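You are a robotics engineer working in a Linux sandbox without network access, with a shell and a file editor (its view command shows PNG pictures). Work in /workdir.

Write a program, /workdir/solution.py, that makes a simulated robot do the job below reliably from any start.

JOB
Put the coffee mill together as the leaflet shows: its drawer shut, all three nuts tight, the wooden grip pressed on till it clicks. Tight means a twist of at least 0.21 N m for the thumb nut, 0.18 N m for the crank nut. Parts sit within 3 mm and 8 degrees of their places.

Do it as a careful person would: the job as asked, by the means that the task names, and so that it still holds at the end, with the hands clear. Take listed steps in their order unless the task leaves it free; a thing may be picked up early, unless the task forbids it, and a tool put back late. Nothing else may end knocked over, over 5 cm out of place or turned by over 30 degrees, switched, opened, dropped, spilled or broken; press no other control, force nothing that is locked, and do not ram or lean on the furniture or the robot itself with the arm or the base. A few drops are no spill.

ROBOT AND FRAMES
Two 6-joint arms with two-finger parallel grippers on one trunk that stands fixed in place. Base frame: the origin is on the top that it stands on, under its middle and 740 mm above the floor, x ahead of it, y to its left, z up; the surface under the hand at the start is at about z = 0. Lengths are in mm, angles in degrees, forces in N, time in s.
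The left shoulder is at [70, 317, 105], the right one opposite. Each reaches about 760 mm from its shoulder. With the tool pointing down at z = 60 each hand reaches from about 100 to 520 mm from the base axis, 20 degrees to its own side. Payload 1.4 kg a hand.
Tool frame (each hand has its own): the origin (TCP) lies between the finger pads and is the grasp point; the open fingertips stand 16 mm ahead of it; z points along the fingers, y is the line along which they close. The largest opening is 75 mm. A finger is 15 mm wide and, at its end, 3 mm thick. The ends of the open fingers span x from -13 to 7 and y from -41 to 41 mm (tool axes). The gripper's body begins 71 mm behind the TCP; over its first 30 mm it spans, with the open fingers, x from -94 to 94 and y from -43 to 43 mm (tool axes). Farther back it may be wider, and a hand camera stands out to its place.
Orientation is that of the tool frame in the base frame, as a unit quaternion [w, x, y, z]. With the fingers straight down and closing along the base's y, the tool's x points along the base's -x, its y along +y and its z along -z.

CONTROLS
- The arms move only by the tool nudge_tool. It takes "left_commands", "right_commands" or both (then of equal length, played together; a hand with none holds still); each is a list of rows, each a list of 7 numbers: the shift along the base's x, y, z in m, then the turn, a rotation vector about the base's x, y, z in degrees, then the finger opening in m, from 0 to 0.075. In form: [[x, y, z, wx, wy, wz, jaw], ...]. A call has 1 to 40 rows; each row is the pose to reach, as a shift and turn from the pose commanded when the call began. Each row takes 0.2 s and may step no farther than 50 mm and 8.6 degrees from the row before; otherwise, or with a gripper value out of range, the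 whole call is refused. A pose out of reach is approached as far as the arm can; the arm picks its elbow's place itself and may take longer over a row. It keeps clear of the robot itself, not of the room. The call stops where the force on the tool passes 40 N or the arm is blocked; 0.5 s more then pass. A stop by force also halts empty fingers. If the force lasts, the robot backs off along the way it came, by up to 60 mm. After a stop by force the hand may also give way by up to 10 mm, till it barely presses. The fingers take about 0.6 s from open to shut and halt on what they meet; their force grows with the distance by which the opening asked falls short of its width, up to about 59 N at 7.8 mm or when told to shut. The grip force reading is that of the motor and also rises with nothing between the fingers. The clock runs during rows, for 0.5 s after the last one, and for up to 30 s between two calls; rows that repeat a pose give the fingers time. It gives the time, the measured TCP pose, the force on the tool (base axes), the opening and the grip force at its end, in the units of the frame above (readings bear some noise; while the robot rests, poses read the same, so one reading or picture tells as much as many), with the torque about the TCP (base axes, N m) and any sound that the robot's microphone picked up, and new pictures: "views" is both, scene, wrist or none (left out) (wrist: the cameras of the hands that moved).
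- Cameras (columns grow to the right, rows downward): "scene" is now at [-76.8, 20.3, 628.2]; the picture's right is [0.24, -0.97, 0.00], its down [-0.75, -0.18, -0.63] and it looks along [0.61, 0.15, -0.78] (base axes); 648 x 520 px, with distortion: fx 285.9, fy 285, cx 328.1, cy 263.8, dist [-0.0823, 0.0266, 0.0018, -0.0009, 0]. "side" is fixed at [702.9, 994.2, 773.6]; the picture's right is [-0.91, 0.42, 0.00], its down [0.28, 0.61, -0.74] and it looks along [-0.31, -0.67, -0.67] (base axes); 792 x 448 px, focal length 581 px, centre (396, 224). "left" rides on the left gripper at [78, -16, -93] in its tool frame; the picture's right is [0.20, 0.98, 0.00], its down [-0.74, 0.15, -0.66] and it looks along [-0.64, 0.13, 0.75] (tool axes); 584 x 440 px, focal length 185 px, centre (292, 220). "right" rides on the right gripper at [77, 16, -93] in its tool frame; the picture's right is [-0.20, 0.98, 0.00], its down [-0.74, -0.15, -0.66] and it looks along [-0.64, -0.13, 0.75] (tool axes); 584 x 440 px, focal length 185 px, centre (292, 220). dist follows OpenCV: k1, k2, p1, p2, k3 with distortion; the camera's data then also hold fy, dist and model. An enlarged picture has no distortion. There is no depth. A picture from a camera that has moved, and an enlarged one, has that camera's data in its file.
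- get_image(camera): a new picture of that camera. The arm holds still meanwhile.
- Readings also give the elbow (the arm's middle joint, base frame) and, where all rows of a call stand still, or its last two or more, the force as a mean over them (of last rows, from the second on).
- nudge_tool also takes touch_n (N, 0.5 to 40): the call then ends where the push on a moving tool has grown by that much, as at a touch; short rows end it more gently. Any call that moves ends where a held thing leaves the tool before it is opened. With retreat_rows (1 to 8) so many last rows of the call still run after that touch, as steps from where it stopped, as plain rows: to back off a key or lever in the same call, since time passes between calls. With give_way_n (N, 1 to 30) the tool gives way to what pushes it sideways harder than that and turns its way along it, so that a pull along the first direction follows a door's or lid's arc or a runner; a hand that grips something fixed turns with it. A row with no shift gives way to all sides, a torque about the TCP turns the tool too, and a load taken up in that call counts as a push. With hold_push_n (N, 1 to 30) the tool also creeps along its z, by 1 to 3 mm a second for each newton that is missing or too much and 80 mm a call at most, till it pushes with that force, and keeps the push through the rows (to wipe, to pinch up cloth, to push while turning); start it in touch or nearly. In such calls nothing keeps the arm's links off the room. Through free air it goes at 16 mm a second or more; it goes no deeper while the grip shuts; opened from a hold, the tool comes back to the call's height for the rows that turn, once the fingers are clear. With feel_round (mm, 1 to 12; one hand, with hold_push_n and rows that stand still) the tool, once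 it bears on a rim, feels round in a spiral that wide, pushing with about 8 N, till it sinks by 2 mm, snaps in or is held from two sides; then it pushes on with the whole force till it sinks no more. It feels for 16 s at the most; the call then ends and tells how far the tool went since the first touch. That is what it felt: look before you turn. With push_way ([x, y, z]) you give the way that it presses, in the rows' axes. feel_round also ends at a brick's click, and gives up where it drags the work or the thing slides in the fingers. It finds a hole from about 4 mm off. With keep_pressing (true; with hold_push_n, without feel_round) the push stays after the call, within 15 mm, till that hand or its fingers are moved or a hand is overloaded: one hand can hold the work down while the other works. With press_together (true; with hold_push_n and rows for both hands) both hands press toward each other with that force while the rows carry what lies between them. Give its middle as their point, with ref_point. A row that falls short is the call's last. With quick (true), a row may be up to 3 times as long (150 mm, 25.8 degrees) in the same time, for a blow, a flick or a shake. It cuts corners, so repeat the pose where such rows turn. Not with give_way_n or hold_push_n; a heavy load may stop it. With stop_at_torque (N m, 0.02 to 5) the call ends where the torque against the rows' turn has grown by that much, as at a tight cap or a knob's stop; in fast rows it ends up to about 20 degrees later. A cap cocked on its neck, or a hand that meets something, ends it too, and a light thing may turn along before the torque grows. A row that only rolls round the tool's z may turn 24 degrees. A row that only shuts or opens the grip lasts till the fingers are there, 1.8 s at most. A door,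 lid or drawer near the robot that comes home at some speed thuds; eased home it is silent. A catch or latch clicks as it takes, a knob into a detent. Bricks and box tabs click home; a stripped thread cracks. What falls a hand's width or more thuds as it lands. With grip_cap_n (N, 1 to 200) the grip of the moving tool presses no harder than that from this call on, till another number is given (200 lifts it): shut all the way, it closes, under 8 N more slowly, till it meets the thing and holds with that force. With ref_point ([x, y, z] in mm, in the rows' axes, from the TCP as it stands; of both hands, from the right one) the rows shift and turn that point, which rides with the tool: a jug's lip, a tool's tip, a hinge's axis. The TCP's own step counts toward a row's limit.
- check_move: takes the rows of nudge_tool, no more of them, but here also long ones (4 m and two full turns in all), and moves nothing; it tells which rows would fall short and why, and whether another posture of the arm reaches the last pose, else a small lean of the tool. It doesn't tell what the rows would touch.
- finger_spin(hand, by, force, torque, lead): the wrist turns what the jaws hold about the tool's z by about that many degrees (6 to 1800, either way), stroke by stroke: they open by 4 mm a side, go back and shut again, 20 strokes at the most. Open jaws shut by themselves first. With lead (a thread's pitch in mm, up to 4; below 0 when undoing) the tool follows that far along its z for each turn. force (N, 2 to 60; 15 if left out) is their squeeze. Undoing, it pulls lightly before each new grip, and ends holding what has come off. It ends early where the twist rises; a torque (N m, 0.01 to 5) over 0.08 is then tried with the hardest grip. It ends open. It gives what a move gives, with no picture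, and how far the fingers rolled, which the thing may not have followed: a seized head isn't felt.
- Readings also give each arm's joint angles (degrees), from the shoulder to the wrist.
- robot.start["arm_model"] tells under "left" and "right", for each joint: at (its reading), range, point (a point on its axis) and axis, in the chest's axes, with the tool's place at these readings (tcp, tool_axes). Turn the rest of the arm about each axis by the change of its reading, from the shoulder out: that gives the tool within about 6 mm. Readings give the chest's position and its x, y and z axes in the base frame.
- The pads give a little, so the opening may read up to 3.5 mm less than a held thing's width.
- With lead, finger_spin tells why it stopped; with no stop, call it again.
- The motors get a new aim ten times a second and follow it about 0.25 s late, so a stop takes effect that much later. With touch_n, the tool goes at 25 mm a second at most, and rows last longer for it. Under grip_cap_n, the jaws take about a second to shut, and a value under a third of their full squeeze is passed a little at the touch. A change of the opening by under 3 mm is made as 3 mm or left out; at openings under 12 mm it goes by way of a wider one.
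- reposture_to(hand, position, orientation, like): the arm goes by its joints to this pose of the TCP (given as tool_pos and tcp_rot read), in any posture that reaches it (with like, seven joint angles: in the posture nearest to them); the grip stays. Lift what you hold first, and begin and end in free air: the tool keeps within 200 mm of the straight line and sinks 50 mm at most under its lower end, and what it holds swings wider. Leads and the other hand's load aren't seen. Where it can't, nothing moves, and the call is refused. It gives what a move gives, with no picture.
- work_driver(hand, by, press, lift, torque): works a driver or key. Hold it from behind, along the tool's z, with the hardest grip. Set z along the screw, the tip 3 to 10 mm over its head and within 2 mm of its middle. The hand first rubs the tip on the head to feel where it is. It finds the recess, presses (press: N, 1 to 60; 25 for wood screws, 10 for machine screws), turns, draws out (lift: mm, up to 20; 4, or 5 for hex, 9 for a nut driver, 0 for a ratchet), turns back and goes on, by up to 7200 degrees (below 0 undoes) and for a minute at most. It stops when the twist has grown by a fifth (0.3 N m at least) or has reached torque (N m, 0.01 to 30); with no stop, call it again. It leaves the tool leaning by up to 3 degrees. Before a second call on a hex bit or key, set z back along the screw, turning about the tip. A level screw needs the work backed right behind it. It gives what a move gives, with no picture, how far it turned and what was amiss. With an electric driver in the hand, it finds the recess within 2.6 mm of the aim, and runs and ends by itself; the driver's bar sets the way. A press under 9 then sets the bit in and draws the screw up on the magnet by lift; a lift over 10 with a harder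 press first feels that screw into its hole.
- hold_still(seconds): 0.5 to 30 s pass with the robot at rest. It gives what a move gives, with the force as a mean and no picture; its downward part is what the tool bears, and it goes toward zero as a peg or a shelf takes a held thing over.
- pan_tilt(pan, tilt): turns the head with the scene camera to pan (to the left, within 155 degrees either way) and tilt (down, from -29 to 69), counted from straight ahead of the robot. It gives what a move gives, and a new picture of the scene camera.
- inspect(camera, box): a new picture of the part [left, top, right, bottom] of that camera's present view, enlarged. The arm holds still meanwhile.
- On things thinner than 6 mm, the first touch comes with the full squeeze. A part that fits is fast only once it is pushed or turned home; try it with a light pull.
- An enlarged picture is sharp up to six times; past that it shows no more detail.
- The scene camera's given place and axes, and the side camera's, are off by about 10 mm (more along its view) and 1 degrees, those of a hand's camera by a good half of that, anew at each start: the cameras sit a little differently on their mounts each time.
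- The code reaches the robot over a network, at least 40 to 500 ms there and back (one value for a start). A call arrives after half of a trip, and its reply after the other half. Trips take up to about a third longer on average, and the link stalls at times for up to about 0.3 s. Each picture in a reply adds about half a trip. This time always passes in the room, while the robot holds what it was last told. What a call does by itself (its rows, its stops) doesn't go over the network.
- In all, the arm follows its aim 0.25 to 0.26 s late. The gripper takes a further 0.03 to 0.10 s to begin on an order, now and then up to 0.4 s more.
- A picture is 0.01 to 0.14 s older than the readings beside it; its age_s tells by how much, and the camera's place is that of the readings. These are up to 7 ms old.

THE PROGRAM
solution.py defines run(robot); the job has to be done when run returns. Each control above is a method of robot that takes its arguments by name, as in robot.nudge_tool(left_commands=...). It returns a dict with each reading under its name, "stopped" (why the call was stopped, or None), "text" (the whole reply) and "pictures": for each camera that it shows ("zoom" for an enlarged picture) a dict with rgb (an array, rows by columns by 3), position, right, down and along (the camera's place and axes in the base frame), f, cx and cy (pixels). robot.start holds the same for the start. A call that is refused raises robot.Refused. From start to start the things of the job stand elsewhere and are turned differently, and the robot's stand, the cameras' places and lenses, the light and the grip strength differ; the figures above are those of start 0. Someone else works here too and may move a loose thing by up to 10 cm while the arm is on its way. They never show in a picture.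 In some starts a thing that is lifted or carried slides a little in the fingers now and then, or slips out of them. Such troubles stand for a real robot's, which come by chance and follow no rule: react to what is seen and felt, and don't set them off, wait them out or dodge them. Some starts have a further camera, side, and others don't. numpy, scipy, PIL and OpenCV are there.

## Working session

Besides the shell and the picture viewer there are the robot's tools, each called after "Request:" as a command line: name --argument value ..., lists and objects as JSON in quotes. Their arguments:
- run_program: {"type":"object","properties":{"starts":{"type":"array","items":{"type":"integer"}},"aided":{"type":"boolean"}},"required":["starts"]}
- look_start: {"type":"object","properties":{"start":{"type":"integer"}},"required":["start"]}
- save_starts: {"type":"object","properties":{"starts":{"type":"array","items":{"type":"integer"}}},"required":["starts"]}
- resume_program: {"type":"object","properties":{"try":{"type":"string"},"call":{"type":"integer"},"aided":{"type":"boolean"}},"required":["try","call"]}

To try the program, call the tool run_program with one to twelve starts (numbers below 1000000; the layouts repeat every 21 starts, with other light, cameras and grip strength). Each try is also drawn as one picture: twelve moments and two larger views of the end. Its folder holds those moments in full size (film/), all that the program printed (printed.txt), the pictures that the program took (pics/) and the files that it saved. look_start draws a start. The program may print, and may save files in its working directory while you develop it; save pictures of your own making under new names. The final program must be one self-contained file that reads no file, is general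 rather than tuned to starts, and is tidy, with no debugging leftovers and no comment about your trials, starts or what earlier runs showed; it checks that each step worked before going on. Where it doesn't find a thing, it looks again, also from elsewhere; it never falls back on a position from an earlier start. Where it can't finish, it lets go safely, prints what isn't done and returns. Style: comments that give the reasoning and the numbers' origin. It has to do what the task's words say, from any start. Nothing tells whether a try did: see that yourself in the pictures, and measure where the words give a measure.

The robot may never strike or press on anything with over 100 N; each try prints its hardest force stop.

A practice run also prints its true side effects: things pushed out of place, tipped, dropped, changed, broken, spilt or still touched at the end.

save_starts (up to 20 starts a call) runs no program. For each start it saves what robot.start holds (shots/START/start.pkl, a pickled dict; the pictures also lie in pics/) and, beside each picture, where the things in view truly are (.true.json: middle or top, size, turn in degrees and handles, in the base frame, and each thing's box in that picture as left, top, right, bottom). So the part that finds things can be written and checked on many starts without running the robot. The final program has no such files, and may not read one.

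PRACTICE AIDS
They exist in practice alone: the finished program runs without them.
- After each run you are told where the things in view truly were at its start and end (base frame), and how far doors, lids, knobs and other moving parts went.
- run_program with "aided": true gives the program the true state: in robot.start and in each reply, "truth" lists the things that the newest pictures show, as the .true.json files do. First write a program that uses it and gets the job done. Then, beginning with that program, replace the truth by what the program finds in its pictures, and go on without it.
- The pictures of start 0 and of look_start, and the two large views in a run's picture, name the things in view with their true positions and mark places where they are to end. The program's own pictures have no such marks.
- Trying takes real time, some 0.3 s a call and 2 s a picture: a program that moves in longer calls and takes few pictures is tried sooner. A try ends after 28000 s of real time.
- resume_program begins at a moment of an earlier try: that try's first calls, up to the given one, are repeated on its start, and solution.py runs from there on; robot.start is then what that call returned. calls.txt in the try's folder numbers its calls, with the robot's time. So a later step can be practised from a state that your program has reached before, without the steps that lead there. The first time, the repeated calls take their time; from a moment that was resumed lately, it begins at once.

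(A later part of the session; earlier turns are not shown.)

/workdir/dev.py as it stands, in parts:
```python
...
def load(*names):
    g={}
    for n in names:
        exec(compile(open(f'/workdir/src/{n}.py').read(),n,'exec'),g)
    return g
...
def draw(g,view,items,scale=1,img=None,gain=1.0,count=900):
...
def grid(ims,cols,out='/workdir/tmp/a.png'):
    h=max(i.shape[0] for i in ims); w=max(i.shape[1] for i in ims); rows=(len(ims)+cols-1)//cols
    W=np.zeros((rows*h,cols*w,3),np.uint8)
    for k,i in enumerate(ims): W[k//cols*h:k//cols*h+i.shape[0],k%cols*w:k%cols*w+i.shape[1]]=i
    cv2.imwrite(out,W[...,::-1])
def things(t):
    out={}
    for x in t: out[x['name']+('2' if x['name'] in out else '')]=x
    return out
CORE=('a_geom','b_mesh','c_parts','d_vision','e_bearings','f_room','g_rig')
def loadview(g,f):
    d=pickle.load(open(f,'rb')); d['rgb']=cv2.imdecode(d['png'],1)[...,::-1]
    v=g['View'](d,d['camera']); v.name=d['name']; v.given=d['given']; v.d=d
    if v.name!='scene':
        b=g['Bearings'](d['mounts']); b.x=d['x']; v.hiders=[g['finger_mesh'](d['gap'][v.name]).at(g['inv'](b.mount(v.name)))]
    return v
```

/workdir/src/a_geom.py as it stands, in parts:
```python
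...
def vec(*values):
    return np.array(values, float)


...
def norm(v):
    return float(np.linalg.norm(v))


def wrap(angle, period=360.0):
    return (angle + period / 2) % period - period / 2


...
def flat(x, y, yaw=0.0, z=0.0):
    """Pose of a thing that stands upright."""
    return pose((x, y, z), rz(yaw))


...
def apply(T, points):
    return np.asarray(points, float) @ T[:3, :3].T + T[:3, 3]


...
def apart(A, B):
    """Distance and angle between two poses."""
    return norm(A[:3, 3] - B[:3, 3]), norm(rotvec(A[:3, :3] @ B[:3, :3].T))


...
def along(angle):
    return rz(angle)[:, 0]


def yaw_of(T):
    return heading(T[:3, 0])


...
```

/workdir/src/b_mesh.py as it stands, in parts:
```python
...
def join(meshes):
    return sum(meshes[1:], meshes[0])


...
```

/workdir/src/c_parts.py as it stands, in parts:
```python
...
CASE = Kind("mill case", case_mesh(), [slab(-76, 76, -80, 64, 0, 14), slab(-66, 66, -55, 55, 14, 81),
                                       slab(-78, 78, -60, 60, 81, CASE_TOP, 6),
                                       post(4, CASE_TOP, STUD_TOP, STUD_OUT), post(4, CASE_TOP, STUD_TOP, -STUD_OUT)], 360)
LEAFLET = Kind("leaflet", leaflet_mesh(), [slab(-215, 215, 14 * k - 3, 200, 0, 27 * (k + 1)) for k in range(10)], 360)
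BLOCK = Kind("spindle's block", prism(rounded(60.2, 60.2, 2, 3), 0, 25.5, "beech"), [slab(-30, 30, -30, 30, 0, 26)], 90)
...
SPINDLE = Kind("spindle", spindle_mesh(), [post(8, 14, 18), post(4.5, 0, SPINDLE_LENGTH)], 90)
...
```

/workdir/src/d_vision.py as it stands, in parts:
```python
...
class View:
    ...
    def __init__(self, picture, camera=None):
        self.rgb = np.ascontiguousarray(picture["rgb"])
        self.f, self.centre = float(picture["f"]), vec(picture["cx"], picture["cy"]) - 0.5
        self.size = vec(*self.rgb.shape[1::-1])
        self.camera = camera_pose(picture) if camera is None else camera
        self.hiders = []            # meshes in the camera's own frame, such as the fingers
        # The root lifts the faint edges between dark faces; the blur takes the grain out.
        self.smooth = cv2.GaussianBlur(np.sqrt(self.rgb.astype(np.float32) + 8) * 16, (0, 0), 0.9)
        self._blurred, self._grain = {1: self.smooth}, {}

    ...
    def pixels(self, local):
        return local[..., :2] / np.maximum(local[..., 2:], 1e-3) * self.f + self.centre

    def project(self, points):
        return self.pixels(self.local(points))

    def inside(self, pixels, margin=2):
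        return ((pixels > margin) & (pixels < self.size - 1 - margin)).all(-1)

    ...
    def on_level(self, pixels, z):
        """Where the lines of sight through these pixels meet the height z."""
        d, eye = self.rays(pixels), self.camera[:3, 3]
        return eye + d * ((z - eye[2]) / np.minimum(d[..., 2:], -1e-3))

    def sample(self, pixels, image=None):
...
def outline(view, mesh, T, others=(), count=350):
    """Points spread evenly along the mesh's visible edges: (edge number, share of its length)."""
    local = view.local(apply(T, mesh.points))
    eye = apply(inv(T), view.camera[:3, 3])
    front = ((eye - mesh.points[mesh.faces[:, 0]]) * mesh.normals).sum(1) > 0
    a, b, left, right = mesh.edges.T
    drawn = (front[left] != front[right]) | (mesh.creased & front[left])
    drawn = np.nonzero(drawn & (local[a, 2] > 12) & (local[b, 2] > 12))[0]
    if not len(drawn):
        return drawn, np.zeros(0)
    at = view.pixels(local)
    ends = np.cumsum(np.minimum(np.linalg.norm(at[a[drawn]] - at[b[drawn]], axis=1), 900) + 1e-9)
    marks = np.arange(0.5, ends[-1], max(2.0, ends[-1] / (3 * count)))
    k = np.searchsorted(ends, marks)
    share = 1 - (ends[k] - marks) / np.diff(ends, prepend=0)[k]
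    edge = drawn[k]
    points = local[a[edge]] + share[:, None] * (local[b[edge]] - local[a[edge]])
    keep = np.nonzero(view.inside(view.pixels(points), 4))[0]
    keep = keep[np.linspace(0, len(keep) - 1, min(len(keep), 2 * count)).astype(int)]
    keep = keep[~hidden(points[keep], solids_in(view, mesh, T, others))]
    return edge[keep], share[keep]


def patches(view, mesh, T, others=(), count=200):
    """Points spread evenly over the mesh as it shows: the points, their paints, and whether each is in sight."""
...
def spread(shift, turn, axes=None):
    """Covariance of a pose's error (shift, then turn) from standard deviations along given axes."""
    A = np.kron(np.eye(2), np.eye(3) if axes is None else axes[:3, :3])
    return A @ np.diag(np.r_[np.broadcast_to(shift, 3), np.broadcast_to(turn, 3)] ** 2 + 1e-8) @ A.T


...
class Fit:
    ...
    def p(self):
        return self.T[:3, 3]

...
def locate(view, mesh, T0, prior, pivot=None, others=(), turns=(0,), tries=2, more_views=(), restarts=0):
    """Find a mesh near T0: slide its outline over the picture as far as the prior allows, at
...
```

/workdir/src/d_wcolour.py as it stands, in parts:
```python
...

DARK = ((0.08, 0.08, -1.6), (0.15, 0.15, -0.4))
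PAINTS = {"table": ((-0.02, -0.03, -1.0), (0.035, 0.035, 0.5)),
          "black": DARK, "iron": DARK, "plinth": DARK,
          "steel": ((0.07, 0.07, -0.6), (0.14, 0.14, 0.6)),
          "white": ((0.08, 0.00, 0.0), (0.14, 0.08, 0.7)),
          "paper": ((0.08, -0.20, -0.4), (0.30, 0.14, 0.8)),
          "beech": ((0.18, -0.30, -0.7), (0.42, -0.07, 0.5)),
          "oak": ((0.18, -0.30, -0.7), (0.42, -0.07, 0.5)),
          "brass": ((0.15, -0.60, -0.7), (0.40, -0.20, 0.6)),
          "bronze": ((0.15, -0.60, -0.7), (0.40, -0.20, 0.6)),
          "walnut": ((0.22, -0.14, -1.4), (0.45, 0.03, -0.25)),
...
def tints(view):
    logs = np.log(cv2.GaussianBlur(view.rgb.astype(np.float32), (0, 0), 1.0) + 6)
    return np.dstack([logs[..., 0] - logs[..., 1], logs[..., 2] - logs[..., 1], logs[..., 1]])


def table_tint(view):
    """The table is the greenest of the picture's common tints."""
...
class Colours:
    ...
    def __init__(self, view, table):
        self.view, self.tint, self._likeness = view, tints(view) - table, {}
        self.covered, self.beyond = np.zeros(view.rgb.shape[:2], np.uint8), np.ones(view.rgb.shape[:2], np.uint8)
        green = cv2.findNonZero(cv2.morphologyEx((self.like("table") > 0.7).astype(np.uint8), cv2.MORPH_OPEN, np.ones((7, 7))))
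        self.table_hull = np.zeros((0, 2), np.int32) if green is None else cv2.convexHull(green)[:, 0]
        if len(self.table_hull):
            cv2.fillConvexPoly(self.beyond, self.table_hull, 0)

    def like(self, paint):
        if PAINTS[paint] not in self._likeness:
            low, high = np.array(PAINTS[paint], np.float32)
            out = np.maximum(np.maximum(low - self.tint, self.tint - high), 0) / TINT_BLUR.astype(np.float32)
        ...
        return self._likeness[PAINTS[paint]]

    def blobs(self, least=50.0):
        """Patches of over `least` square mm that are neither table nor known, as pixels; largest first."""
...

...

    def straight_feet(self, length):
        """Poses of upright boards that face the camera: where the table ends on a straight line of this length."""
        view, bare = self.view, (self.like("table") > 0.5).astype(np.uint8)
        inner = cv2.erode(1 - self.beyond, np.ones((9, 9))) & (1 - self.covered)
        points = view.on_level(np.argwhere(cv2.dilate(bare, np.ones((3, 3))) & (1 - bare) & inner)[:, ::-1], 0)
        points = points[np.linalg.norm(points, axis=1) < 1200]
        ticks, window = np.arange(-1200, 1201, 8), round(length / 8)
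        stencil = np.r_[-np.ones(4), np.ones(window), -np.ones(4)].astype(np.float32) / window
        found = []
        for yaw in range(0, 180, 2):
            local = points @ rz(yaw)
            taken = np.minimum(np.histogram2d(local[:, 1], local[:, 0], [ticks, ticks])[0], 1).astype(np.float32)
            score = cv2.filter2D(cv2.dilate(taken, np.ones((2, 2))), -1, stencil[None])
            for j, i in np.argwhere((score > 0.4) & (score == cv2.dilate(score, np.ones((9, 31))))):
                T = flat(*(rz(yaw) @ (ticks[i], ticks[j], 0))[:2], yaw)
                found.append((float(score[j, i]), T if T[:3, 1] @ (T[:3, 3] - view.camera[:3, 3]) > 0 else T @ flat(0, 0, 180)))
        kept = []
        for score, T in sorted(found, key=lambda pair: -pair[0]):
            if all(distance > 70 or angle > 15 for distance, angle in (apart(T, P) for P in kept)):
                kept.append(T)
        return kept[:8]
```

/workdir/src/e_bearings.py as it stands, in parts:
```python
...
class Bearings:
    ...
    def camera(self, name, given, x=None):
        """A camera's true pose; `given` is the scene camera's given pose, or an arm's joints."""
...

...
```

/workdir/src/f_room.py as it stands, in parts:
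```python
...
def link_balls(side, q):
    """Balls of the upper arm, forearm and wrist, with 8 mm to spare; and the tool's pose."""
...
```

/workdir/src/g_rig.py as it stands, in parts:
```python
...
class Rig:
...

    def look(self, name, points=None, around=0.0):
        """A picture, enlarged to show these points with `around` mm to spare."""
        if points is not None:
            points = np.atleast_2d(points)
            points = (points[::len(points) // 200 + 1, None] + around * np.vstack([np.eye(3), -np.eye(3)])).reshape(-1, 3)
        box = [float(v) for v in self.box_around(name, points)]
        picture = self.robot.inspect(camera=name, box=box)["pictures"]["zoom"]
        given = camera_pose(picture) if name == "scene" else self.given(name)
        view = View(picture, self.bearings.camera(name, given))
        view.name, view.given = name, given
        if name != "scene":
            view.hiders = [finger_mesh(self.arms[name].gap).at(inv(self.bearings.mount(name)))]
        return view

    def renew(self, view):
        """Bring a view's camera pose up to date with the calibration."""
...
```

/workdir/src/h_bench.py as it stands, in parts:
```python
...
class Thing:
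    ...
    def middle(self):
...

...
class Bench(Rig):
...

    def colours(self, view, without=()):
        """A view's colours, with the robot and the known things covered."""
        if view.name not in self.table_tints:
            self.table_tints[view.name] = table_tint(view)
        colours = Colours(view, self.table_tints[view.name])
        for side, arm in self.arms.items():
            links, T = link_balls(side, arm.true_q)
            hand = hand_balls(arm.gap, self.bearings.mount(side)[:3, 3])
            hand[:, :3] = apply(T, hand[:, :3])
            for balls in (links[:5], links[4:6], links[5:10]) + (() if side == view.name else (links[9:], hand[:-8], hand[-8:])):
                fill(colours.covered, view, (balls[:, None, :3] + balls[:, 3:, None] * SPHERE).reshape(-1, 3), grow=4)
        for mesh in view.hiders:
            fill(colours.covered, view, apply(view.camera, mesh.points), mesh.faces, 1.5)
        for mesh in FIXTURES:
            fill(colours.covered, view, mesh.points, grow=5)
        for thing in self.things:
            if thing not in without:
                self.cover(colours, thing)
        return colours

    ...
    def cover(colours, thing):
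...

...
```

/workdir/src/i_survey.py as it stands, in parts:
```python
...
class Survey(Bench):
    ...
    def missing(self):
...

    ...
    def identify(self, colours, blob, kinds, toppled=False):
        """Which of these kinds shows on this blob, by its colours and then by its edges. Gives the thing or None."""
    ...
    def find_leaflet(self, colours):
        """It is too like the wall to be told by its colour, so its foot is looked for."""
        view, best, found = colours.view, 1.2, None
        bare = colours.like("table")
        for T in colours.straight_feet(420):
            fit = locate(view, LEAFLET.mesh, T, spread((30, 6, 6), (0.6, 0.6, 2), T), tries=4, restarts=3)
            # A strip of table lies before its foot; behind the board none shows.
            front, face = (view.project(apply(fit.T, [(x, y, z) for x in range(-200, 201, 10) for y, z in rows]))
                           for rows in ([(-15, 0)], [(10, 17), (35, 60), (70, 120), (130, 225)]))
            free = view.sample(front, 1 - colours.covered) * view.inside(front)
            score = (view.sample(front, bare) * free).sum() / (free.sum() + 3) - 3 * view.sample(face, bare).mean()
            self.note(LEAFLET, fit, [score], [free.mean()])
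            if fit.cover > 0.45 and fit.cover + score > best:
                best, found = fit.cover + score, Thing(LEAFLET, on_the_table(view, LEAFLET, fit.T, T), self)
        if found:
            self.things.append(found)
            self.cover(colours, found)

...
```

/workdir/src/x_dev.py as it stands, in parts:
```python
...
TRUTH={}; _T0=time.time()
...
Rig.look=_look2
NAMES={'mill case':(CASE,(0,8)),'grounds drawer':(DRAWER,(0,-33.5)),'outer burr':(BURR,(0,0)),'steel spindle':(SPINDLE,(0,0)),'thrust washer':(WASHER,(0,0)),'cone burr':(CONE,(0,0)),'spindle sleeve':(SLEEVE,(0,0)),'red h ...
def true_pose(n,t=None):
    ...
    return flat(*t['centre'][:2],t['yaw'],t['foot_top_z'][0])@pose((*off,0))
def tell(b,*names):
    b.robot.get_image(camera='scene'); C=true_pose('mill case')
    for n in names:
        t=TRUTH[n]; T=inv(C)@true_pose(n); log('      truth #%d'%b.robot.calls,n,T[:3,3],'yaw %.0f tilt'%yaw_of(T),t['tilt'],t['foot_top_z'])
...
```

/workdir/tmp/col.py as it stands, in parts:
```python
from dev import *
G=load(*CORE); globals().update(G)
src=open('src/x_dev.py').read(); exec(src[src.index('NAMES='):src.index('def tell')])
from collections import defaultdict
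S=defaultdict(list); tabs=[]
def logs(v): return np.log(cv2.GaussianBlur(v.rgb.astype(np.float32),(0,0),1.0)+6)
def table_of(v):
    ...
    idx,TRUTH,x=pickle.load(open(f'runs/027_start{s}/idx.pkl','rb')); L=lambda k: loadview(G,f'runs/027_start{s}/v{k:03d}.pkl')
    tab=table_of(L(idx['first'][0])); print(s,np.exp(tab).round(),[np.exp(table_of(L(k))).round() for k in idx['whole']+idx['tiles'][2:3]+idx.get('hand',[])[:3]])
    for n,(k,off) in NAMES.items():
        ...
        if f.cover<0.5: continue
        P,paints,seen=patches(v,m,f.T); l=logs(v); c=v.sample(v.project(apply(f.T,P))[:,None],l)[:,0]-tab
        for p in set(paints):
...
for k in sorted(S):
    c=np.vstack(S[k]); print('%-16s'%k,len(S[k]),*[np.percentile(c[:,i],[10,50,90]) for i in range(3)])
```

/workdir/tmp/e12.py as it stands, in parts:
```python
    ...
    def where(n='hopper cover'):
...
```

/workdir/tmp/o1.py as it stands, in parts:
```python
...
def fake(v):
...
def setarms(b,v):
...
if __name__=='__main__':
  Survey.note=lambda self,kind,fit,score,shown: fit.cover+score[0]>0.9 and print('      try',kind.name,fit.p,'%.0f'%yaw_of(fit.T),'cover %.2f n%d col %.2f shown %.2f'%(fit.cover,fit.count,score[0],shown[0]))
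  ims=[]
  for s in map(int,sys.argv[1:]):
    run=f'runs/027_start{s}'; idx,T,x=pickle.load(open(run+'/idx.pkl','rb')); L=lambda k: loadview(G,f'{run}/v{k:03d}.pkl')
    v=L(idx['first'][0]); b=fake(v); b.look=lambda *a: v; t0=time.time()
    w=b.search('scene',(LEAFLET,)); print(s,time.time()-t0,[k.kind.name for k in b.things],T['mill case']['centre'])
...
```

View /workdir/tmp/a.png

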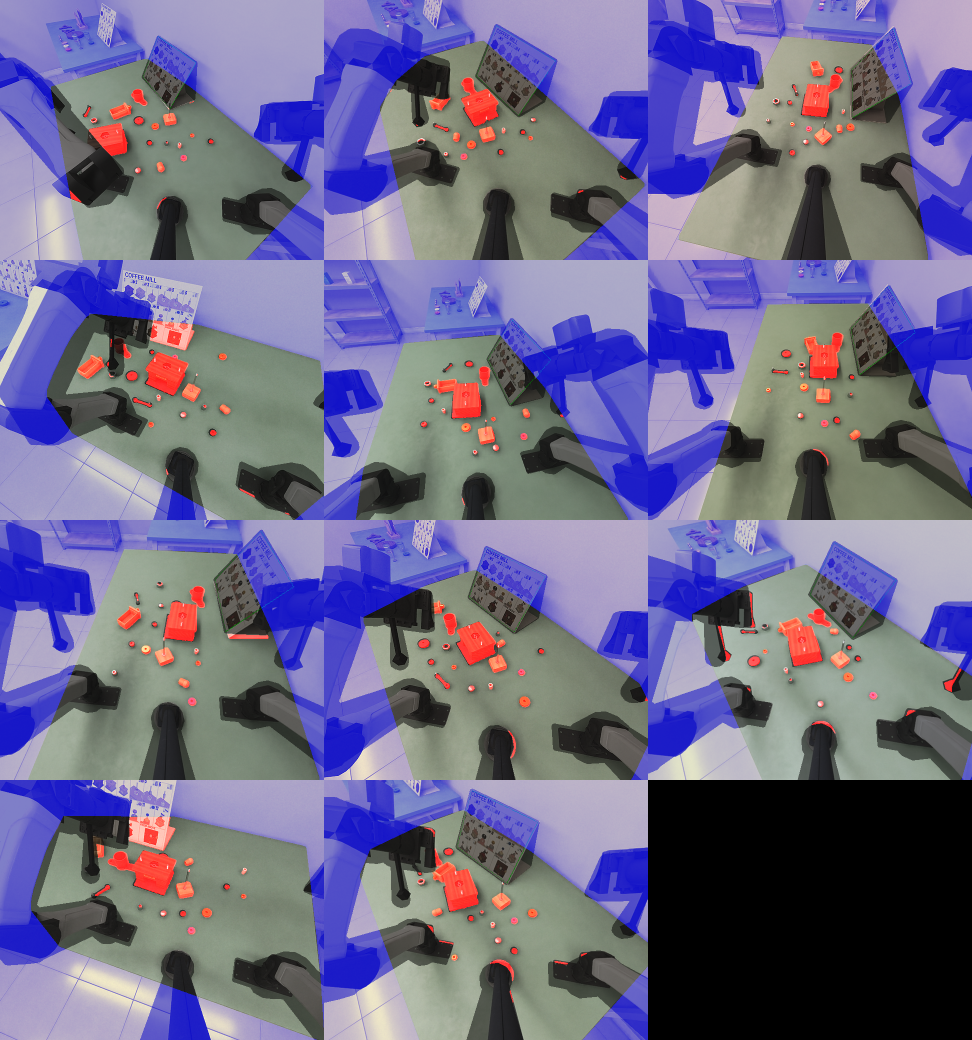

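```bash
cd /workdir && python3 - <<'E'
s=open('src/d_wcolour.py').read()
a=s.index("    def straight_feet"); 
s=s[:a]+'''    def straight_feet(self, length):
        """Poses of boards that face the camera: where the table ends on a straight line of this length."""
        view, bare = self.view, (self.like("table") > 0.5).astype(np.uint8)
        inner = cv2.erode(1 - self.beyond, np.ones((9, 9))) & (1 - self.covered)
        ends = cv2.dilate(bare, np.ones((3, 3))) & (1 - bare) & inner
        points = view.on_level(np.argwhere(ends)[:, ::-1], 0)
        points = points[np.linalg.norm(points, axis=1) < 1200]
        # Along a line, its edge counts for it, bare table against it, and what is covered neither way.
        support = np.where(cv2.dilate(ends, np.ones((3, 3))), 1, np.where(self.covered, 0.2, -bare.astype(float))).astype(np.float32)
        marks, window = np.arange(-1200, 1200, 10.0), round(length / 10)
        stencil = np.r_[-np.ones(3), np.ones(window), -np.ones(3)] / window
        found = []
        for yaw in range(0, 180, 2):
            counts, offsets = np.histogram(points @ along(yaw + 90), np.arange(-1200, 1200, 5))
            for k in np.argsort(-counts)[:3]:
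                line = np.outer(marks, along(yaw)) + (offsets[k] + 2.5) * along(yaw + 90)
                at = view.project(line)
                score = np.convolve(view.sample(at, support) * view.inside(at), stencil, "same")
                T = flat(*line[score.argmax(), :2], yaw)
                found.append((score.max(), T if T[:3, 1] @ (T[:3, 3] - view.camera[:3, 3]) > 0 else T @ flat(0, 0, 180)))
        kept = []
        for score, T in sorted(found, key=lambda pair: -pair[0]):
            if score > 0.35 and all(distance > 70 or angle > 15 for distance, angle in (apart(T, P) for P in kept)):
                kept.append(T)
        return kept[:5]
'''
open('src/d_wcolour.py','w').write(s)
s=open('src/i_survey.py').read()
s=s.replace("spread((30, 6, 6), (0.6, 0.6, 2), T), tries=4, restarts=3)","spread((12, 5, 8), (0.6, 0.6, 2), T), tries=3)")
open('src/i_survey.py','w').write(s)
E
./py tmp/o1.py 21 22 23 24 25 26 27 28 29 30 31 | cut -c1-110
```

```text
      try leaflet [723.92 260.4    6.91] -138 cover 0.89 n287 col 0.91 shown 1.00
      try leaflet [684.53 238.87  17.8 ] -139 cover 0.65 n298 col 0.89 shown 1.00
21 0.2801649570465088 ['leaflet'] [239.0, 362.0, 55.0]
      try leaflet [600.92 156.81  -3.64] -130 cover 0.97 n378 col 0.86 shown 1.00
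22 0.32694315910339355 ['leaflet'] [428.0, 193.0, 55.0]
      try leaflet [ 564.19 -137.81   11.24] -177 cover 0.91 n369 col 0.85 shown 1.00
      try leaflet [ 512.13 -130.84   17.59] -179 cover 0.61 n378 col 0.85 shown 1.00
23 0.35004496574401855 ['leaflet'] [402.0, 71.0, 55.0]
24 0.35216498374938965 [] [332.0, 210.0, 55.0]
      try leaflet [ 546.04 -204.04   12.94] -175 cover 0.77 n337 col 0.90 shown 1.00
25 0.28934478759765625 ['leaflet'] [394.0, -4.0, 55.0]
      try leaflet [ 660.89 -266.61    4.73] -179 cover 0.73 n358 col 0.91 shown 1.00
26 0.41394972801208496 ['leaflet'] [495.0, -50.0, 55.0]
      try leaflet [ 606.4  -245.45   -0.82] -173 cover 0.65 n436 col 0.90 shown 1.00
      try leaflet [ 410.24 -442.39    4.45] -82 cover 0.38 n440 col 0.59 shown 0.78
27 0.43445658683776855 ['leaflet'] [428.0, -22.0, 55.0]
      try leaflet [663.33 137.86  11.42] -130 cover 0.98 n311 col 0.92 shown 1.00
28 0.26826930046081543 ['leaflet'] [395.0, 175.0, 55.0]
      try leaflet [669.45  23.65 -17.27] -140 cover 0.96 n383 col 0.74 shown 1.00
29 0.3109719753265381 ['leaflet'] [365.0, 121.0, 55.0]
      try leaflet [560.4  442.1   -0.05] -95 cover 0.79 n262 col 0.85 shown 0.46
30 0.3340160846710205 ['leaflet'] [344.0, 211.0, 55.0]
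      try leaflet [576.24 181.95  15.19] -125 cover 0.97 n341 col 0.91 shown 1.00
31 0.30560302734375 ['leaflet'] [331.0, 238.0, 55.0]
```

```bash
cd /workdir && cat > tmp/o3.py <<'E'
exec(open('tmp/o1.py').read().split("if __name__")[0])
run='runs/027_start24'; idx,T,x=pickle.load(open(run+'/idx.pkl','rb')); v=loadview(G,f"{run}/v{idx['first'][0]:03d}.pkl"); b=fake(v); c=b.colours(v)
Ts=c.straight_feet(420); print([(T[:2,3],round(yaw_of(T))) for T in Ts])
im=draw(G,v,[(LEAFLET.mesh,T) for T in Ts]); im[c.covered>0]//=2; im[c.beyond>0,2]=200; grid([im],1)
E
./py tmp/o3.py
```

```text
[(array([565.25, 410.43]), -86), (array([370.52, 546.46]), -10), (array([107.81, 681.64]), -4), (array([281.94, 362.52]), -96), (array([524.46, 632.54]), -126)]
```

View /workdir/tmp/a.png

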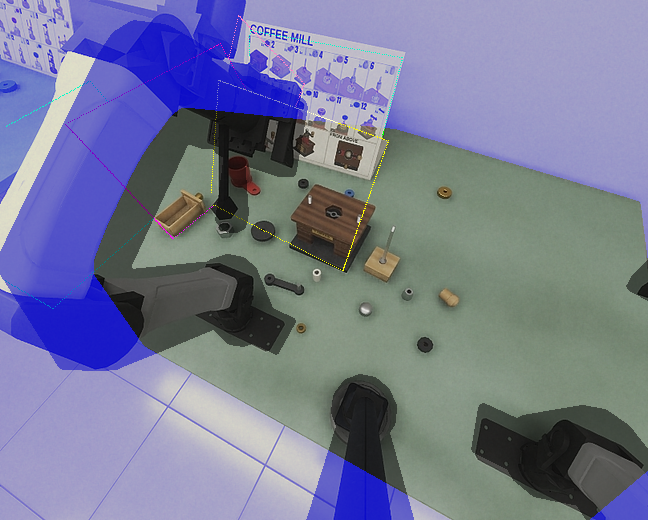

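```bash
cd /workdir && python3 - <<'E'
s=open('src/d_vision.py').read()
s=s.replace('''        self.hiders = []            # meshes in the camera's own frame, such as the fingers
''','''        self.hiders = []            # meshes in the camera's own frame, such as the fingers
        self.blind = np.zeros(self.rgb.shape[:2], np.uint8)         # where the arms may show
''')
s=s.replace('''    keep = np.nonzero(view.inside(view.pixels(points), 4))[0]
''','''    at = view.pixels(points)
    keep = np.nonzero(view.inside(at, 4) & (view.sample(at, view.blind) == 0))[0]
''')
open('src/d_vision.py','w').write(s)
s=open('src/h_bench.py').read()
a=s.index("        for side, arm in self.arms.items():\n            links, T = link_balls(side, arm.true_q)"); b=s.index("        for mesh in view.hiders:")
body=s[a:b]
s=s[:a]+s[b:]
s=s.replace('''    def colours(self, view, without=()):''','''    def look(self, name, points=None, around=0.0):
        return self.blank_arms(super().look(name, points, around))

    def blank_arms(self, view):
'''+body.replace("colours.covered","view.blind")+'''        return view

    def colours(self, view, without=()):''')
open('src/h_bench.py','w').write(s)
s=open('src/d_wcolour.py').read()
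s=s.replace("np.zeros(view.rgb.shape[:2], np.uint8), np.ones(view.rgb.shape[:2], np.uint8)","view.blind.copy(), np.ones_like(view.blind)")
open('src/d_wcolour.py','w').write(s)
s=open('tmp/o1.py').read()
s=s.replace("b.look=lambda *a: v;","b.look=lambda *a: b.blank_arms(v);").replace(">0.9 and",">0.6 and")
open('tmp/o1.py','w').write(s)
E
./py tmp/o1.py 24 25 27 30 | cut -c1-110
cat > tmp/o4.py <<'E'
exec(open('tmp/o1.py').read().split("if __name__")[0])
src=open('src/x_dev.py').read(); exec(src[src.index('NAMES='):src.index('def tell')])
tries=[]
Survey.note=lambda self,kind,fit,score,shown: tries.append('%s %.2f/%.2f/%.2f'%(kind.name,fit.cover,score[0],shown[0]))
for s in map(int,sys.argv[1:]):
    run=f'runs/027_start{s}'; idx,TRUTH,x=pickle.load(open(run+'/idx.pkl','rb')); L=lambda k: loadview(G,f'{run}/v{k:03d}.pkl')
    v=L(idx['first'][0]); b=fake(v); b.table_tints['scene']=table_tint(v); t0=time.time(); out=[]
    b.bearings.x=x.copy(); b.bearings.P*=0.03
    for n,(k,off) in NAMES.items():
        key='case' if k is CASE else n
        if key not in idx: continue
        v=L(idx[key][0]); setarms(b,v); b.blank_arms(v); c=b.colours(v); p=v.project(vec(*TRUTH[n]['centre'][:2],10))
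        bl=sorted(c.blobs(),key=lambda bl: np.linalg.norm(bl-p,axis=1).min())
        if v.sample([p],v.blind)[0] or not bl: continue
        k=BLOCK if k is SPINDLE else k; blob=bl[0]; tries.clear(); got=[]; keep=list(b.things)
        while len(blob)>30:
            t=b.identify(c,blob,[q for q in b.missing() if q is not LEAFLET])
            if not t: break
            got.append(t); b.things.append(t); b.cover(c,t); blob=blob[c.covered[blob[:,1],blob[:,0]]==0]
        b.things=keep+[t for t in got if t.kind is CASE]
        m=[t for t in got if t.kind is k]; d=m and norm(m[0].middle[:2]-TRUTH[n]['centre'][:2]); a=m and k.period and wrap(yaw_of(m[0].T)-TRUTH[n]['yaw'],k.period)
        wrong=[t.kind.name for t in got if not any((NAMES[q][0] is t.kind or (q=='steel spindle' and t.kind is BLOCK)) and norm(t.middle[:2]-TRUTH[q]['centre'][:2])<25 for q in TRUTH if q in NAMES)]
        if not m or d>15 or abs(a)>6 or wrong: print('  ',s,n,'v',idx[key][0],'d',d,a,'WRONG' if wrong else '',wrong,tries)
        out.append([x for x in tries if x.startswith(k.name)][:1])
    print(s,'%.1fs'%(time.time()-t0),' '.join(o[0].split()[-2][:4]+o[0].split()[-1][:9].replace('0.','') for o in out if o))
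E
./py tmp/o4.py 21 22 23 24 25 26 27 28 29 30 31 | cut -c1-330
```

```text
      try leaflet [569.24 412.47  15.88] -87 cover 0.91 n268 col 0.05 shown 0.54
24 0.30385804176330566 [] [332.0, 210.0, 55.0]
      try leaflet [ 550.73 -206.55    6.57] -174 cover 0.87 n243 col 0.88 shown 1.00
25 0.28794002532958984 ['leaflet'] [394.0, -4.0, 55.0]
      try leaflet [ 633.65 -242.84    2.59] -177 cover 0.87 n309 col 0.90 shown 1.00
      try leaflet [ 409.76 -441.94    4.05] -82 cover 0.39 n400 col 0.59 shown 0.78
27 0.31620335578918457 ['leaflet'] [428.0, -22.0, 55.0]
      try leaflet [556.29 442.29   2.93] -93 cover 0.98 n180 col 0.85 shown 0.46
30 0.26732826232910156 ['leaflet'] [344.0, 211.0, 55.0]
21 12.5s case27/84 draw66/91 burr52/90 bloc86/93 wash89/89 burr70/93 slee95/78 hopp88/97 cove77/95 ring86/91 ring86/93 arm81/83 nut77/81 nut79/82 nut65/90 grip84/97
22 17.3s case45/89 draw62/90 bloc85/93 wash88/90 slee94/77 hopp85/95 cove84/90 ring75/93 ring79/90 arm80/83 nut78/85 nut68/80 nut68/95 grip40/87
   23 spindle sleeve v 16 d [] [] WRONG ['cone burr'] ['cone burr 0.43/0.91/1.00']
   23 thumb nut v 22 d [] [] WRONG ['crank nut'] ['thumb nut 0.65/0.87/1.00', 'crank nut 0.75/0.88/1.00']
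   23 thumb nut2 v 23 d [] [] WRONG ['crank nut'] ['crank nut 0.63/0.90/1.00', 'thumb nut 0.72/0.77/1.00', 'cone burr 0.28/0.65/1.00']
23 15.6s case48/86 draw65/95 burr80/96 bloc88/93 wash65/59 burr81/95 hopp82/89 cove86/92 ring81/89 ring74/86 arm83/87 nut65/87 nut72/77 nut69/89 grip80/94
   24 crank arm v 21 d 1.3831253180693641 179.5705512796868  [] ['crank arm 0.55/0.70/0.52', 'crank arm 0.76/0.76/0.48', 'thumb nut 0.32/0.39/1.00']
24 11.9s case41/85 bloc88/92 wash82/94 burr62/98 slee95/78 hopp87/97 cove81/89 ring90/92 ring94/84 arm55/70 nut69/78 nut82/85 nut56/88 grip82/98
   25 spindle sleeve v 16 d [] [] WRONG ['cone burr'] ['cone burr 0.41/0.90/1.00']
   25 thumb nut v 22 d [] [] WRONG ['crank nut'] ['thumb nut 0.65/0.77/1.00', 'crank nut 0.64/0.88/1.00', 'cone burr 0.28/0.63/1.00']
   25 thumb nut2 v 23 d [] [] WRONG ['crank nut'] ['crank nut 0.63/0.85/1.00', 'thumb nut 0.62/0.76/1.00', 'cone burr 0.26/0.57/1.00']
25 14.1s case69/87 draw65/84 burr72/95 bloc84/92 wash86/87 burr78/97 hopp85/95 cove83/95 ring59/92 ring81/93 arm49/79 nut65/77 nut62/76 nut60/89 grip84/97
   26 spindle sleeve v 16 d [] [] WRONG ['cone burr'] ['cone burr 0.41/0.94/1.00']
26 19.4s case72/80 draw59/89 burr77/92 bloc87/90 wash64/85 burr69/94 hopp86/94 cove82/91 ring64/91 ring81/92 arm50/81 nut63/86 nut77/84 nut72/90 grip80/97
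   27 cone burr v 15 d [] []  [] ['crank arm 0.14/-0.05/0.66', 'hopper cover 0.20/0.46/0.71', 'thumb nut 0.19/0.47/1.00', 'crank arm 0.16/0.37/0.60', 'crank arm 0.26/-0.18/1.00', 'outer burr 0.06/0.44/0.76']
   27 hopper cover v 18 d [] []  [] ['crank nut 0.27/0.56/0.42', 'thumb nut 0.22/0.70/0.32', 'outer burr 0.09/0.18/0.56']
   27 thumb nut v 22 d [] [] WRONG ['crank nut'] ['crank nut 0.62/0.88/1.00', 'thumb nut 0.66/0.80/1.00', 'cone burr 0.31/0.58/1.00']
   27 thumb nut2 v 23 d [] [] WRONG ['crank nut'] ['crank nut 0.64/0.88/1.00', 'thumb nut 0.61/0.72/1.00', 'cone burr 0.24/0.51/1.00']
27 14.0s case75/89 draw40/59 burr74/97 bloc85/93 wash82/92 slee93/74 hopp86/98 ring59/92 ring78/90 arm50/77 nut66/80 nut61/72 nut76/90 grip88/98
   28 crank arm v 21 d [] []  [] ['crank nut 0.14/0.51/0.77', 'crank arm 0.33/-0.23/0.84', 'hopper cover 0.20/0.53/0.84', 'cone burr 0.12/0.58/1.00', 'crank arm 0.37/-0.14/0.77', 'crank arm 0.17/-0.15/1.00']
28 16.6s case71/89 draw73/94 burr73/97 bloc86/95 wash76/89 burr70/94 slee95/80 hopp85/95 cove78/94 ring68/94 ring89/93 arm33/-2 nut81/89 nut65/85 nut70/89 grip76/87
   29 spindle sleeve v 16 d [] [] WRONG ['cone burr'] ['cone burr 0.35/0.97/1.00']
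29 15.8s case39/76 draw59/93 burr70/90 bloc86/92 wash75/91 burr76/96 hopp87/97 cove70/91 ring74/94 ring90/93 arm83/75 nut80/78 nut81/78 nut62/86 grip86/97
   30 hopper cover v 18 d [] []  [] ['thumb nut 0.21/0.61/0.38', 'cone burr 0.22/-0.08/1.00', 'crank arm 0.22/0.67/0.12', 'crank arm 0.17/-0.25/0.89', 'crank arm 0.30/0.13/0.02']
30 14.7s case64/93 draw62/92 bloc84/93 wash89/87 burr62/96 slee94/88 hopp86/94 ring74/92 ring87/91 nut78/91 nut69/84 nut58/91 grip41/90
   31 mill case v 10 d 0.03876323276822637 0.08688785354470951 WRONG ['wooden grip'] ['mill case 0.73/0.86/1.00', 'mill case 0.65/0.69/1.00', 'mill case 0.28/0.62/1.00', 'drawer 0.61/0.74/0.95', "spindle's block 0.35/0.62/1.00", 'drawer 0.47/0.38/0.91', 'drawer 0.61/0.90/0.81', 'drawer 0.30/0.54/0.83', 'drawer 0.46/0.64/0.77', '
   31 wooden crank grip v 25 d [] []  [] ['crank arm 0.20/0.51/0.77', 'outer burr 0.16/0.50/0.81', 'hopper cover 0.19/0.53/0.52', 'thumb nut 0.18/0.51/1.00', 'crank nut 0.20/0.50/1.00', 'crank arm 0.19/0.46/0.81']
31 16.9s case73/86 draw60/93 burr70/94 bloc85/92 wash78/93 burr71/97 slee95/78 hopp87/97 cove82/95 ring78/92 ring86/93 arm72/84 nut66/85 nut69/85 nut55/92
```

```bash
cd /workdir && cat >> tmp/o3.py <<'E'
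b.blank_arms(v); c=b.colours(v); grid([np.dstack([c.like('table')*255]*3).astype(np.uint8)[:300,100:500]],1)
E
./py tmp/o3.py; python3 - <<'E'
s=open('tmp/col.py').read()
s=s.replace("G=load(*CORE)","G=load(*CORE,'d_wcolour')").replace("tab=table_of(L(idx['first'][0])); print(s,np.exp(tab).round(),[np.exp(table_of(L(k))).round() for k in idx['whole']+idx['tiles'][2:3]+idx.get('hand',[])[:3]])","tab0=table_tint(L(idx['first'][0]))")
s=s.replace("P,paints,seen=patches(v,m,f.T); l=logs(v);","P,paints,seen=patches(v,m,f.T); l=logs(v); t=tints(v)-tab0; lv=np.median(t[...,2][np.abs(t[...,:2]).max(2)<0.04]); tab=vec(tab0[0],0,tab0[1])+tab0[2]+lv; S['level'].append(np.array([[0,0,lv]]));").replace("[10,50,90]","[5,25,50,75,95]")
open('tmp/col.py','w').write(s)
E
cp tmp/a.png tmp/b.png; ./py tmp/col.py | cut -c1-150; cp tmp/b.png tmp/a.png
```

```text
[(array([398.78, 608.02]), 36), (array([568.19, 420.09]), -88), (array([ 69.29, 524.98]), -60), (array([535.68, 621.09]), -132), (array([ 99.26, 428.37]), -68)]
beech drawer     8 [0.22 0.28 0.31 0.35 0.38] [-0.25 -0.22 -0.2  -0.17 -0.09] [-0.84 -0.59 -0.45 -0.26  0.04]
beech grip       9 [0.17 0.26 0.3  0.32 0.34] [-0.26 -0.23 -0.21 -0.18 -0.06] [-0.71 -0.31 -0.08  0.01  0.09]
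beech spindle    11 [0.17 0.24 0.26 0.28 0.31] [-0.23 -0.21 -0.19 -0.17 -0.06] [-0.51 -0.2   0.03  0.1   0.17]
black cover      9 [0.06 0.1  0.11 0.12 0.13] [0.07 0.09 0.11 0.11 0.12] [-1.21 -0.85 -0.8  -0.74 -0.66]
black nut        11 [0.03 0.09 0.11 0.12 0.14] [0.04 0.09 0.1  0.11 0.14] [-1.22 -1.01 -0.93 -0.84 -0.45]
black nut2       11 [0.03 0.08 0.11 0.12 0.14] [0.03 0.08 0.1  0.11 0.14] [-1.24 -1.   -0.95 -0.75 -0.43]
blue ring        11 [-0.22 -0.19 -0.17 -0.11 -0.02] [0.21 0.42 0.48 0.51 0.52] [-0.87 -0.51 -0.38 -0.35 -0.27]
brass ring       11 [0.15 0.21 0.32 0.35 0.36] [-0.49 -0.46 -0.44 -0.34 -0.17] [-0.79 -0.4  -0.3  -0.12  0.32]
bronze washer    11 [0.1  0.18 0.26 0.33 0.35] [-0.48 -0.43 -0.37 -0.25 -0.13] [-0.86 -0.58 -0.36 -0.25  0.28]
iron arm         9 [0.04 0.07 0.1  0.12 0.12] [0.04 0.08 0.1  0.11 0.13] [-1.31 -1.13 -0.8  -0.74 -0.65]
level            157 [0. 0. 0. 0. 0.] [0. 0. 0. 0. 0.] [-0.06 -0.01  0.02  0.06  0.15]
mirror burr      18 [-0.02 -0.01 -0.    0.02  0.08] [-0.02 -0.    0.01  0.02  0.08] [-1.04 -0.67 -0.43 -0.31 -0.22]
mirror nut       11 [-0.02 -0.01 -0.    0.01  0.04] [-0.02 -0.    0.    0.01  0.04] [-0.67 -0.5  -0.39 -0.32 -0.24]
oak grip         9 [0.2  0.25 0.28 0.3  0.32] [-0.23 -0.21 -0.19 -0.17 -0.11] [-0.51 -0.24 -0.04  0.08  0.15]
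plinth case      5 [0.06 0.1  0.11 0.12 0.13] [0.07 0.1  0.11 0.11 0.14] [-1.13 -1.01 -0.84 -0.74 -0.65]
red hopper       11 [0.41 0.67 0.8  0.91 1.04] [-0.    0.03  0.06  0.08  0.12] [-1.34 -1.21 -1.05 -0.88 -0.63]
steel arm        9 [0.   0.02 0.04 0.09 0.12] [-0.    0.01  0.03  0.06  0.11] [-1.03 -0.54 -0.41 -0.22  0.27]
steel burr       18 [0.07 0.09 0.11 0.12 0.13] [0.07 0.09 0.1  0.11 0.12] [-0.24 -0.08  0.01  0.19  0.33]
steel nut        11 [0.06 0.1  0.11 0.12 0.14] [0.03 0.07 0.09 0.1  0.12] [-0.36 -0.25 -0.14  0.16  0.44]
table            96 [-0.01 -0.01 -0.    0.    0.02] [-0.01 -0.   -0.    0.    0.01] [-0.13 -0.03 -0.    0.02  0.04]
walnut case      5 [0.2  0.3  0.37 0.39 0.41] [-0.12 -0.1  -0.06 -0.03  0.08] [-1.07 -0.88 -0.55 -0.46 -0.38]
white sleeve     11 [0.07 0.1  0.11 0.12 0.15] [-0.01  0.01  0.02  0.06  0.08] [-0.64 -0.23 -0.02  0.23  0.35]
```

View /workdir/tmp/a.png

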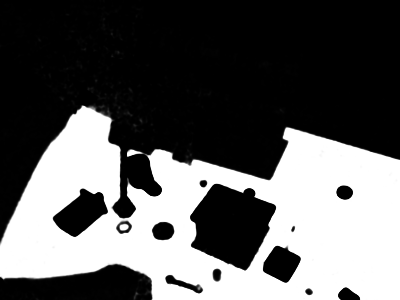

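```bash
cd /workdir && python3 - <<'E'
s=open('src/d_wcolour.py').read()
s=s.replace("DARK = ((0.08, 0.08, -1.6), (0.15, 0.15, -0.4))","DARK = ((0.07, 0.07, -1.6), (0.15, 0.15, -0.6))")
s=s.replace('"steel": ((0.07, 0.07, -0.6), (0.14, 0.14, 0.6))','"steel": ((0.07, 0.07, -0.3), (0.14, 0.14, 0.6))')
s=s.replace('"white": ((0.08, 0.00, 0.0), (0.14, 0.08, 0.7))','"white": ((0.08, -0.01, -0.45), (0.14, 0.05, 0.6))')
s=s.replace('''          "paper": ((0.08, -0.20, -0.4), (0.30, 0.14, 0.8)),\n''','')
s=s.replace('''"beech": ((0.18, -0.30, -0.7), (0.42, -0.07, 0.5)),
          "oak": ((0.18, -0.30, -0.7), (0.42, -0.07, 0.5)),
          "brass": ((0.15, -0.60, -0.7), (0.40, -0.20, 0.6)),
          "bronze": ((0.15, -0.60, -0.7), (0.40, -0.20, 0.6)),''','''"beech": PALE_WOOD, "oak": PALE_WOOD,
          "brass": YELLOW, "bronze": YELLOW,''')
s=s.replace('PAINTS = {"table"','PALE_WOOD = ((0.20, -0.27, -0.8), (0.40, -0.12, 0.4))\nYELLOW = ((0.15, -0.60, -0.8), (0.38, -0.26, 0.6))\nPAINTS = {"table"')
s=s.replace('''        self.view, self.tint, self._likeness = view, tints(view) - table, {}
''','''        self.view, self.tint, self._likeness = view, tints(view) - table, {}
        # The table is brighter in some places than in others.
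        sample = self.tint[::6, ::6].reshape(-1, 3)
        self.tint[..., 2] -= np.median(np.r_[np.zeros(300), sample[np.abs(sample[:, :2]).max(1) < 0.04, 2]])
''')
open('src/d_wcolour.py','w').write(s)
E
cat >> tmp/o3.py <<'E'
T=Ts[1]; fit = locate(v, LEAFLET.mesh, T, spread((12, 5, 8), (0.6, 0.6, 2), T), tries=3); bare=c.like('table')
front, face = (v.project(apply(fit.T, [(x, y, z) for x in range(-200, 201, 10) for y, z in rows])) for rows in ([(-15, 0)], [(10, 17), (35, 60), (70, 120), (130, 225)]))
print(v.sample(front,bare),v.sample(face,bare).mean(),front[[0,-1]])
E
./py tmp/o3.py;  ./py tmp/o4.py 23 25 27 29 | cut -c1-250
```

```text
[(array([398.78, 608.02]), 36), (array([568.19, 420.09]), -88), (array([ 69.29, 524.98]), -60), (array([535.68, 621.09]), -132), (array([ 99.26, 428.37]), -68)]
[0.   0.   0.   0.   0.   0.   0.01 0.01 0.01 0.01 0.02 0.   0.   0.   0.03 0.04 0.04 0.02 0.02 0.03 0.03 0.03 0.02 0.01 0.02 0.02 0.02 0.02 0.02 0.03 0.04 0.03 0.03 0.01 0.02 0.02 0.02 0.01 0.01
 0.03 0.02] 0.0028296793 [[244.73 142.62]
 [366.17 177.63]]
   23 thumb nut v 22 d [] [] WRONG ['crank nut'] ['thumb nut 0.65/0.65/1.00', 'crank nut 0.75/0.61/1.00']
23 17.4s case48/87 draw64/94 burr80/96 bloc88/89 wash65/48 burr81/95 slee91/90 hopp82/89 cove86/95 ring81/88 ring74/86 arm83/89 nut65/65 nut72/73 nut69/88 grip80/94
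   25 spindle sleeve v 16 d [] [] WRONG ['cone burr'] ['cone burr 0.41/0.89/1.00']
25 15.8s case69/88 draw64/79 burr72/96 bloc84/90 wash86/85 burr78/98 hopp85/95 cove83/96 ring60/91 ring81/93 arm50/78 nut66/76 nut62/69 nut60/89 grip84/96
   27 cone burr v 15 d [] []  [] ['hopper cover 0.20/0.48/0.71', 'crank arm 0.14/-0.03/0.66', 'thumb nut 0.18/0.52/1.00', 'crank arm 0.16/0.40/0.60', 'crank arm 0.26/-0.19/1.00', 'cone burr 0.48/0.47/1.00']
   27 hopper cover v 18 d [] []  [] ['thumb nut 0.22/0.70/0.32']
   27 thumb nut2 v 23 d [] [] WRONG ['crank nut'] ['thumb nut 0.62/0.58/1.00', 'crank nut 0.64/0.68/1.00', 'cone burr 0.24/0.37/1.00']
27 14.3s case75/90 draw40/57 burr74/98 bloc85/92 wash82/90 burr48/47 slee93/90 hopp86/98 ring59/69 ring78/90 arm50/75 nut66/79 nut62/58 nut76/90 grip88/98
29 17.1s case39/76 draw59/93 burr70/90 bloc86/89 wash75/92 burr76/97 slee89/77 hopp87/97 cove70/93 ring74/94 ring90/93 arm83/80 nut80/80 nut81/78 nut62/86 grip86/97
```

```bash
cd /workdir && cat > tmp/o5.py <<'E'
exec(open('tmp/o1.py').read().split("if __name__")[0])
ims=[]
for s,k,n in ((23,22,'thumb nut'),(27,23,'thumb nut2'),(27,24,'crank nut'),(25,16,'spindle sleeve'),(27,15,'cone burr'),(27,18,'hopper cover'),(23,14,'thrust washer'),(27,11,'grounds drawer')):
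    run=f'runs/027_start{s}'; idx,T,x=pickle.load(open(run+'/idx.pkl','rb')); v=loadview(G,f'{run}/v{idx[n][0]:03d}.pkl'); p=v.project(vec(*T[n]['centre'])).astype(int); p=np.clip(p,110,v.size.astype(int)-110)
    ims.append(v.rgb[p[1]-110:p[1]+110,p[0]-110:p[0]+110])
grid(ims,4)
E
./py tmp/o5.py
```

```text
(no output)
```

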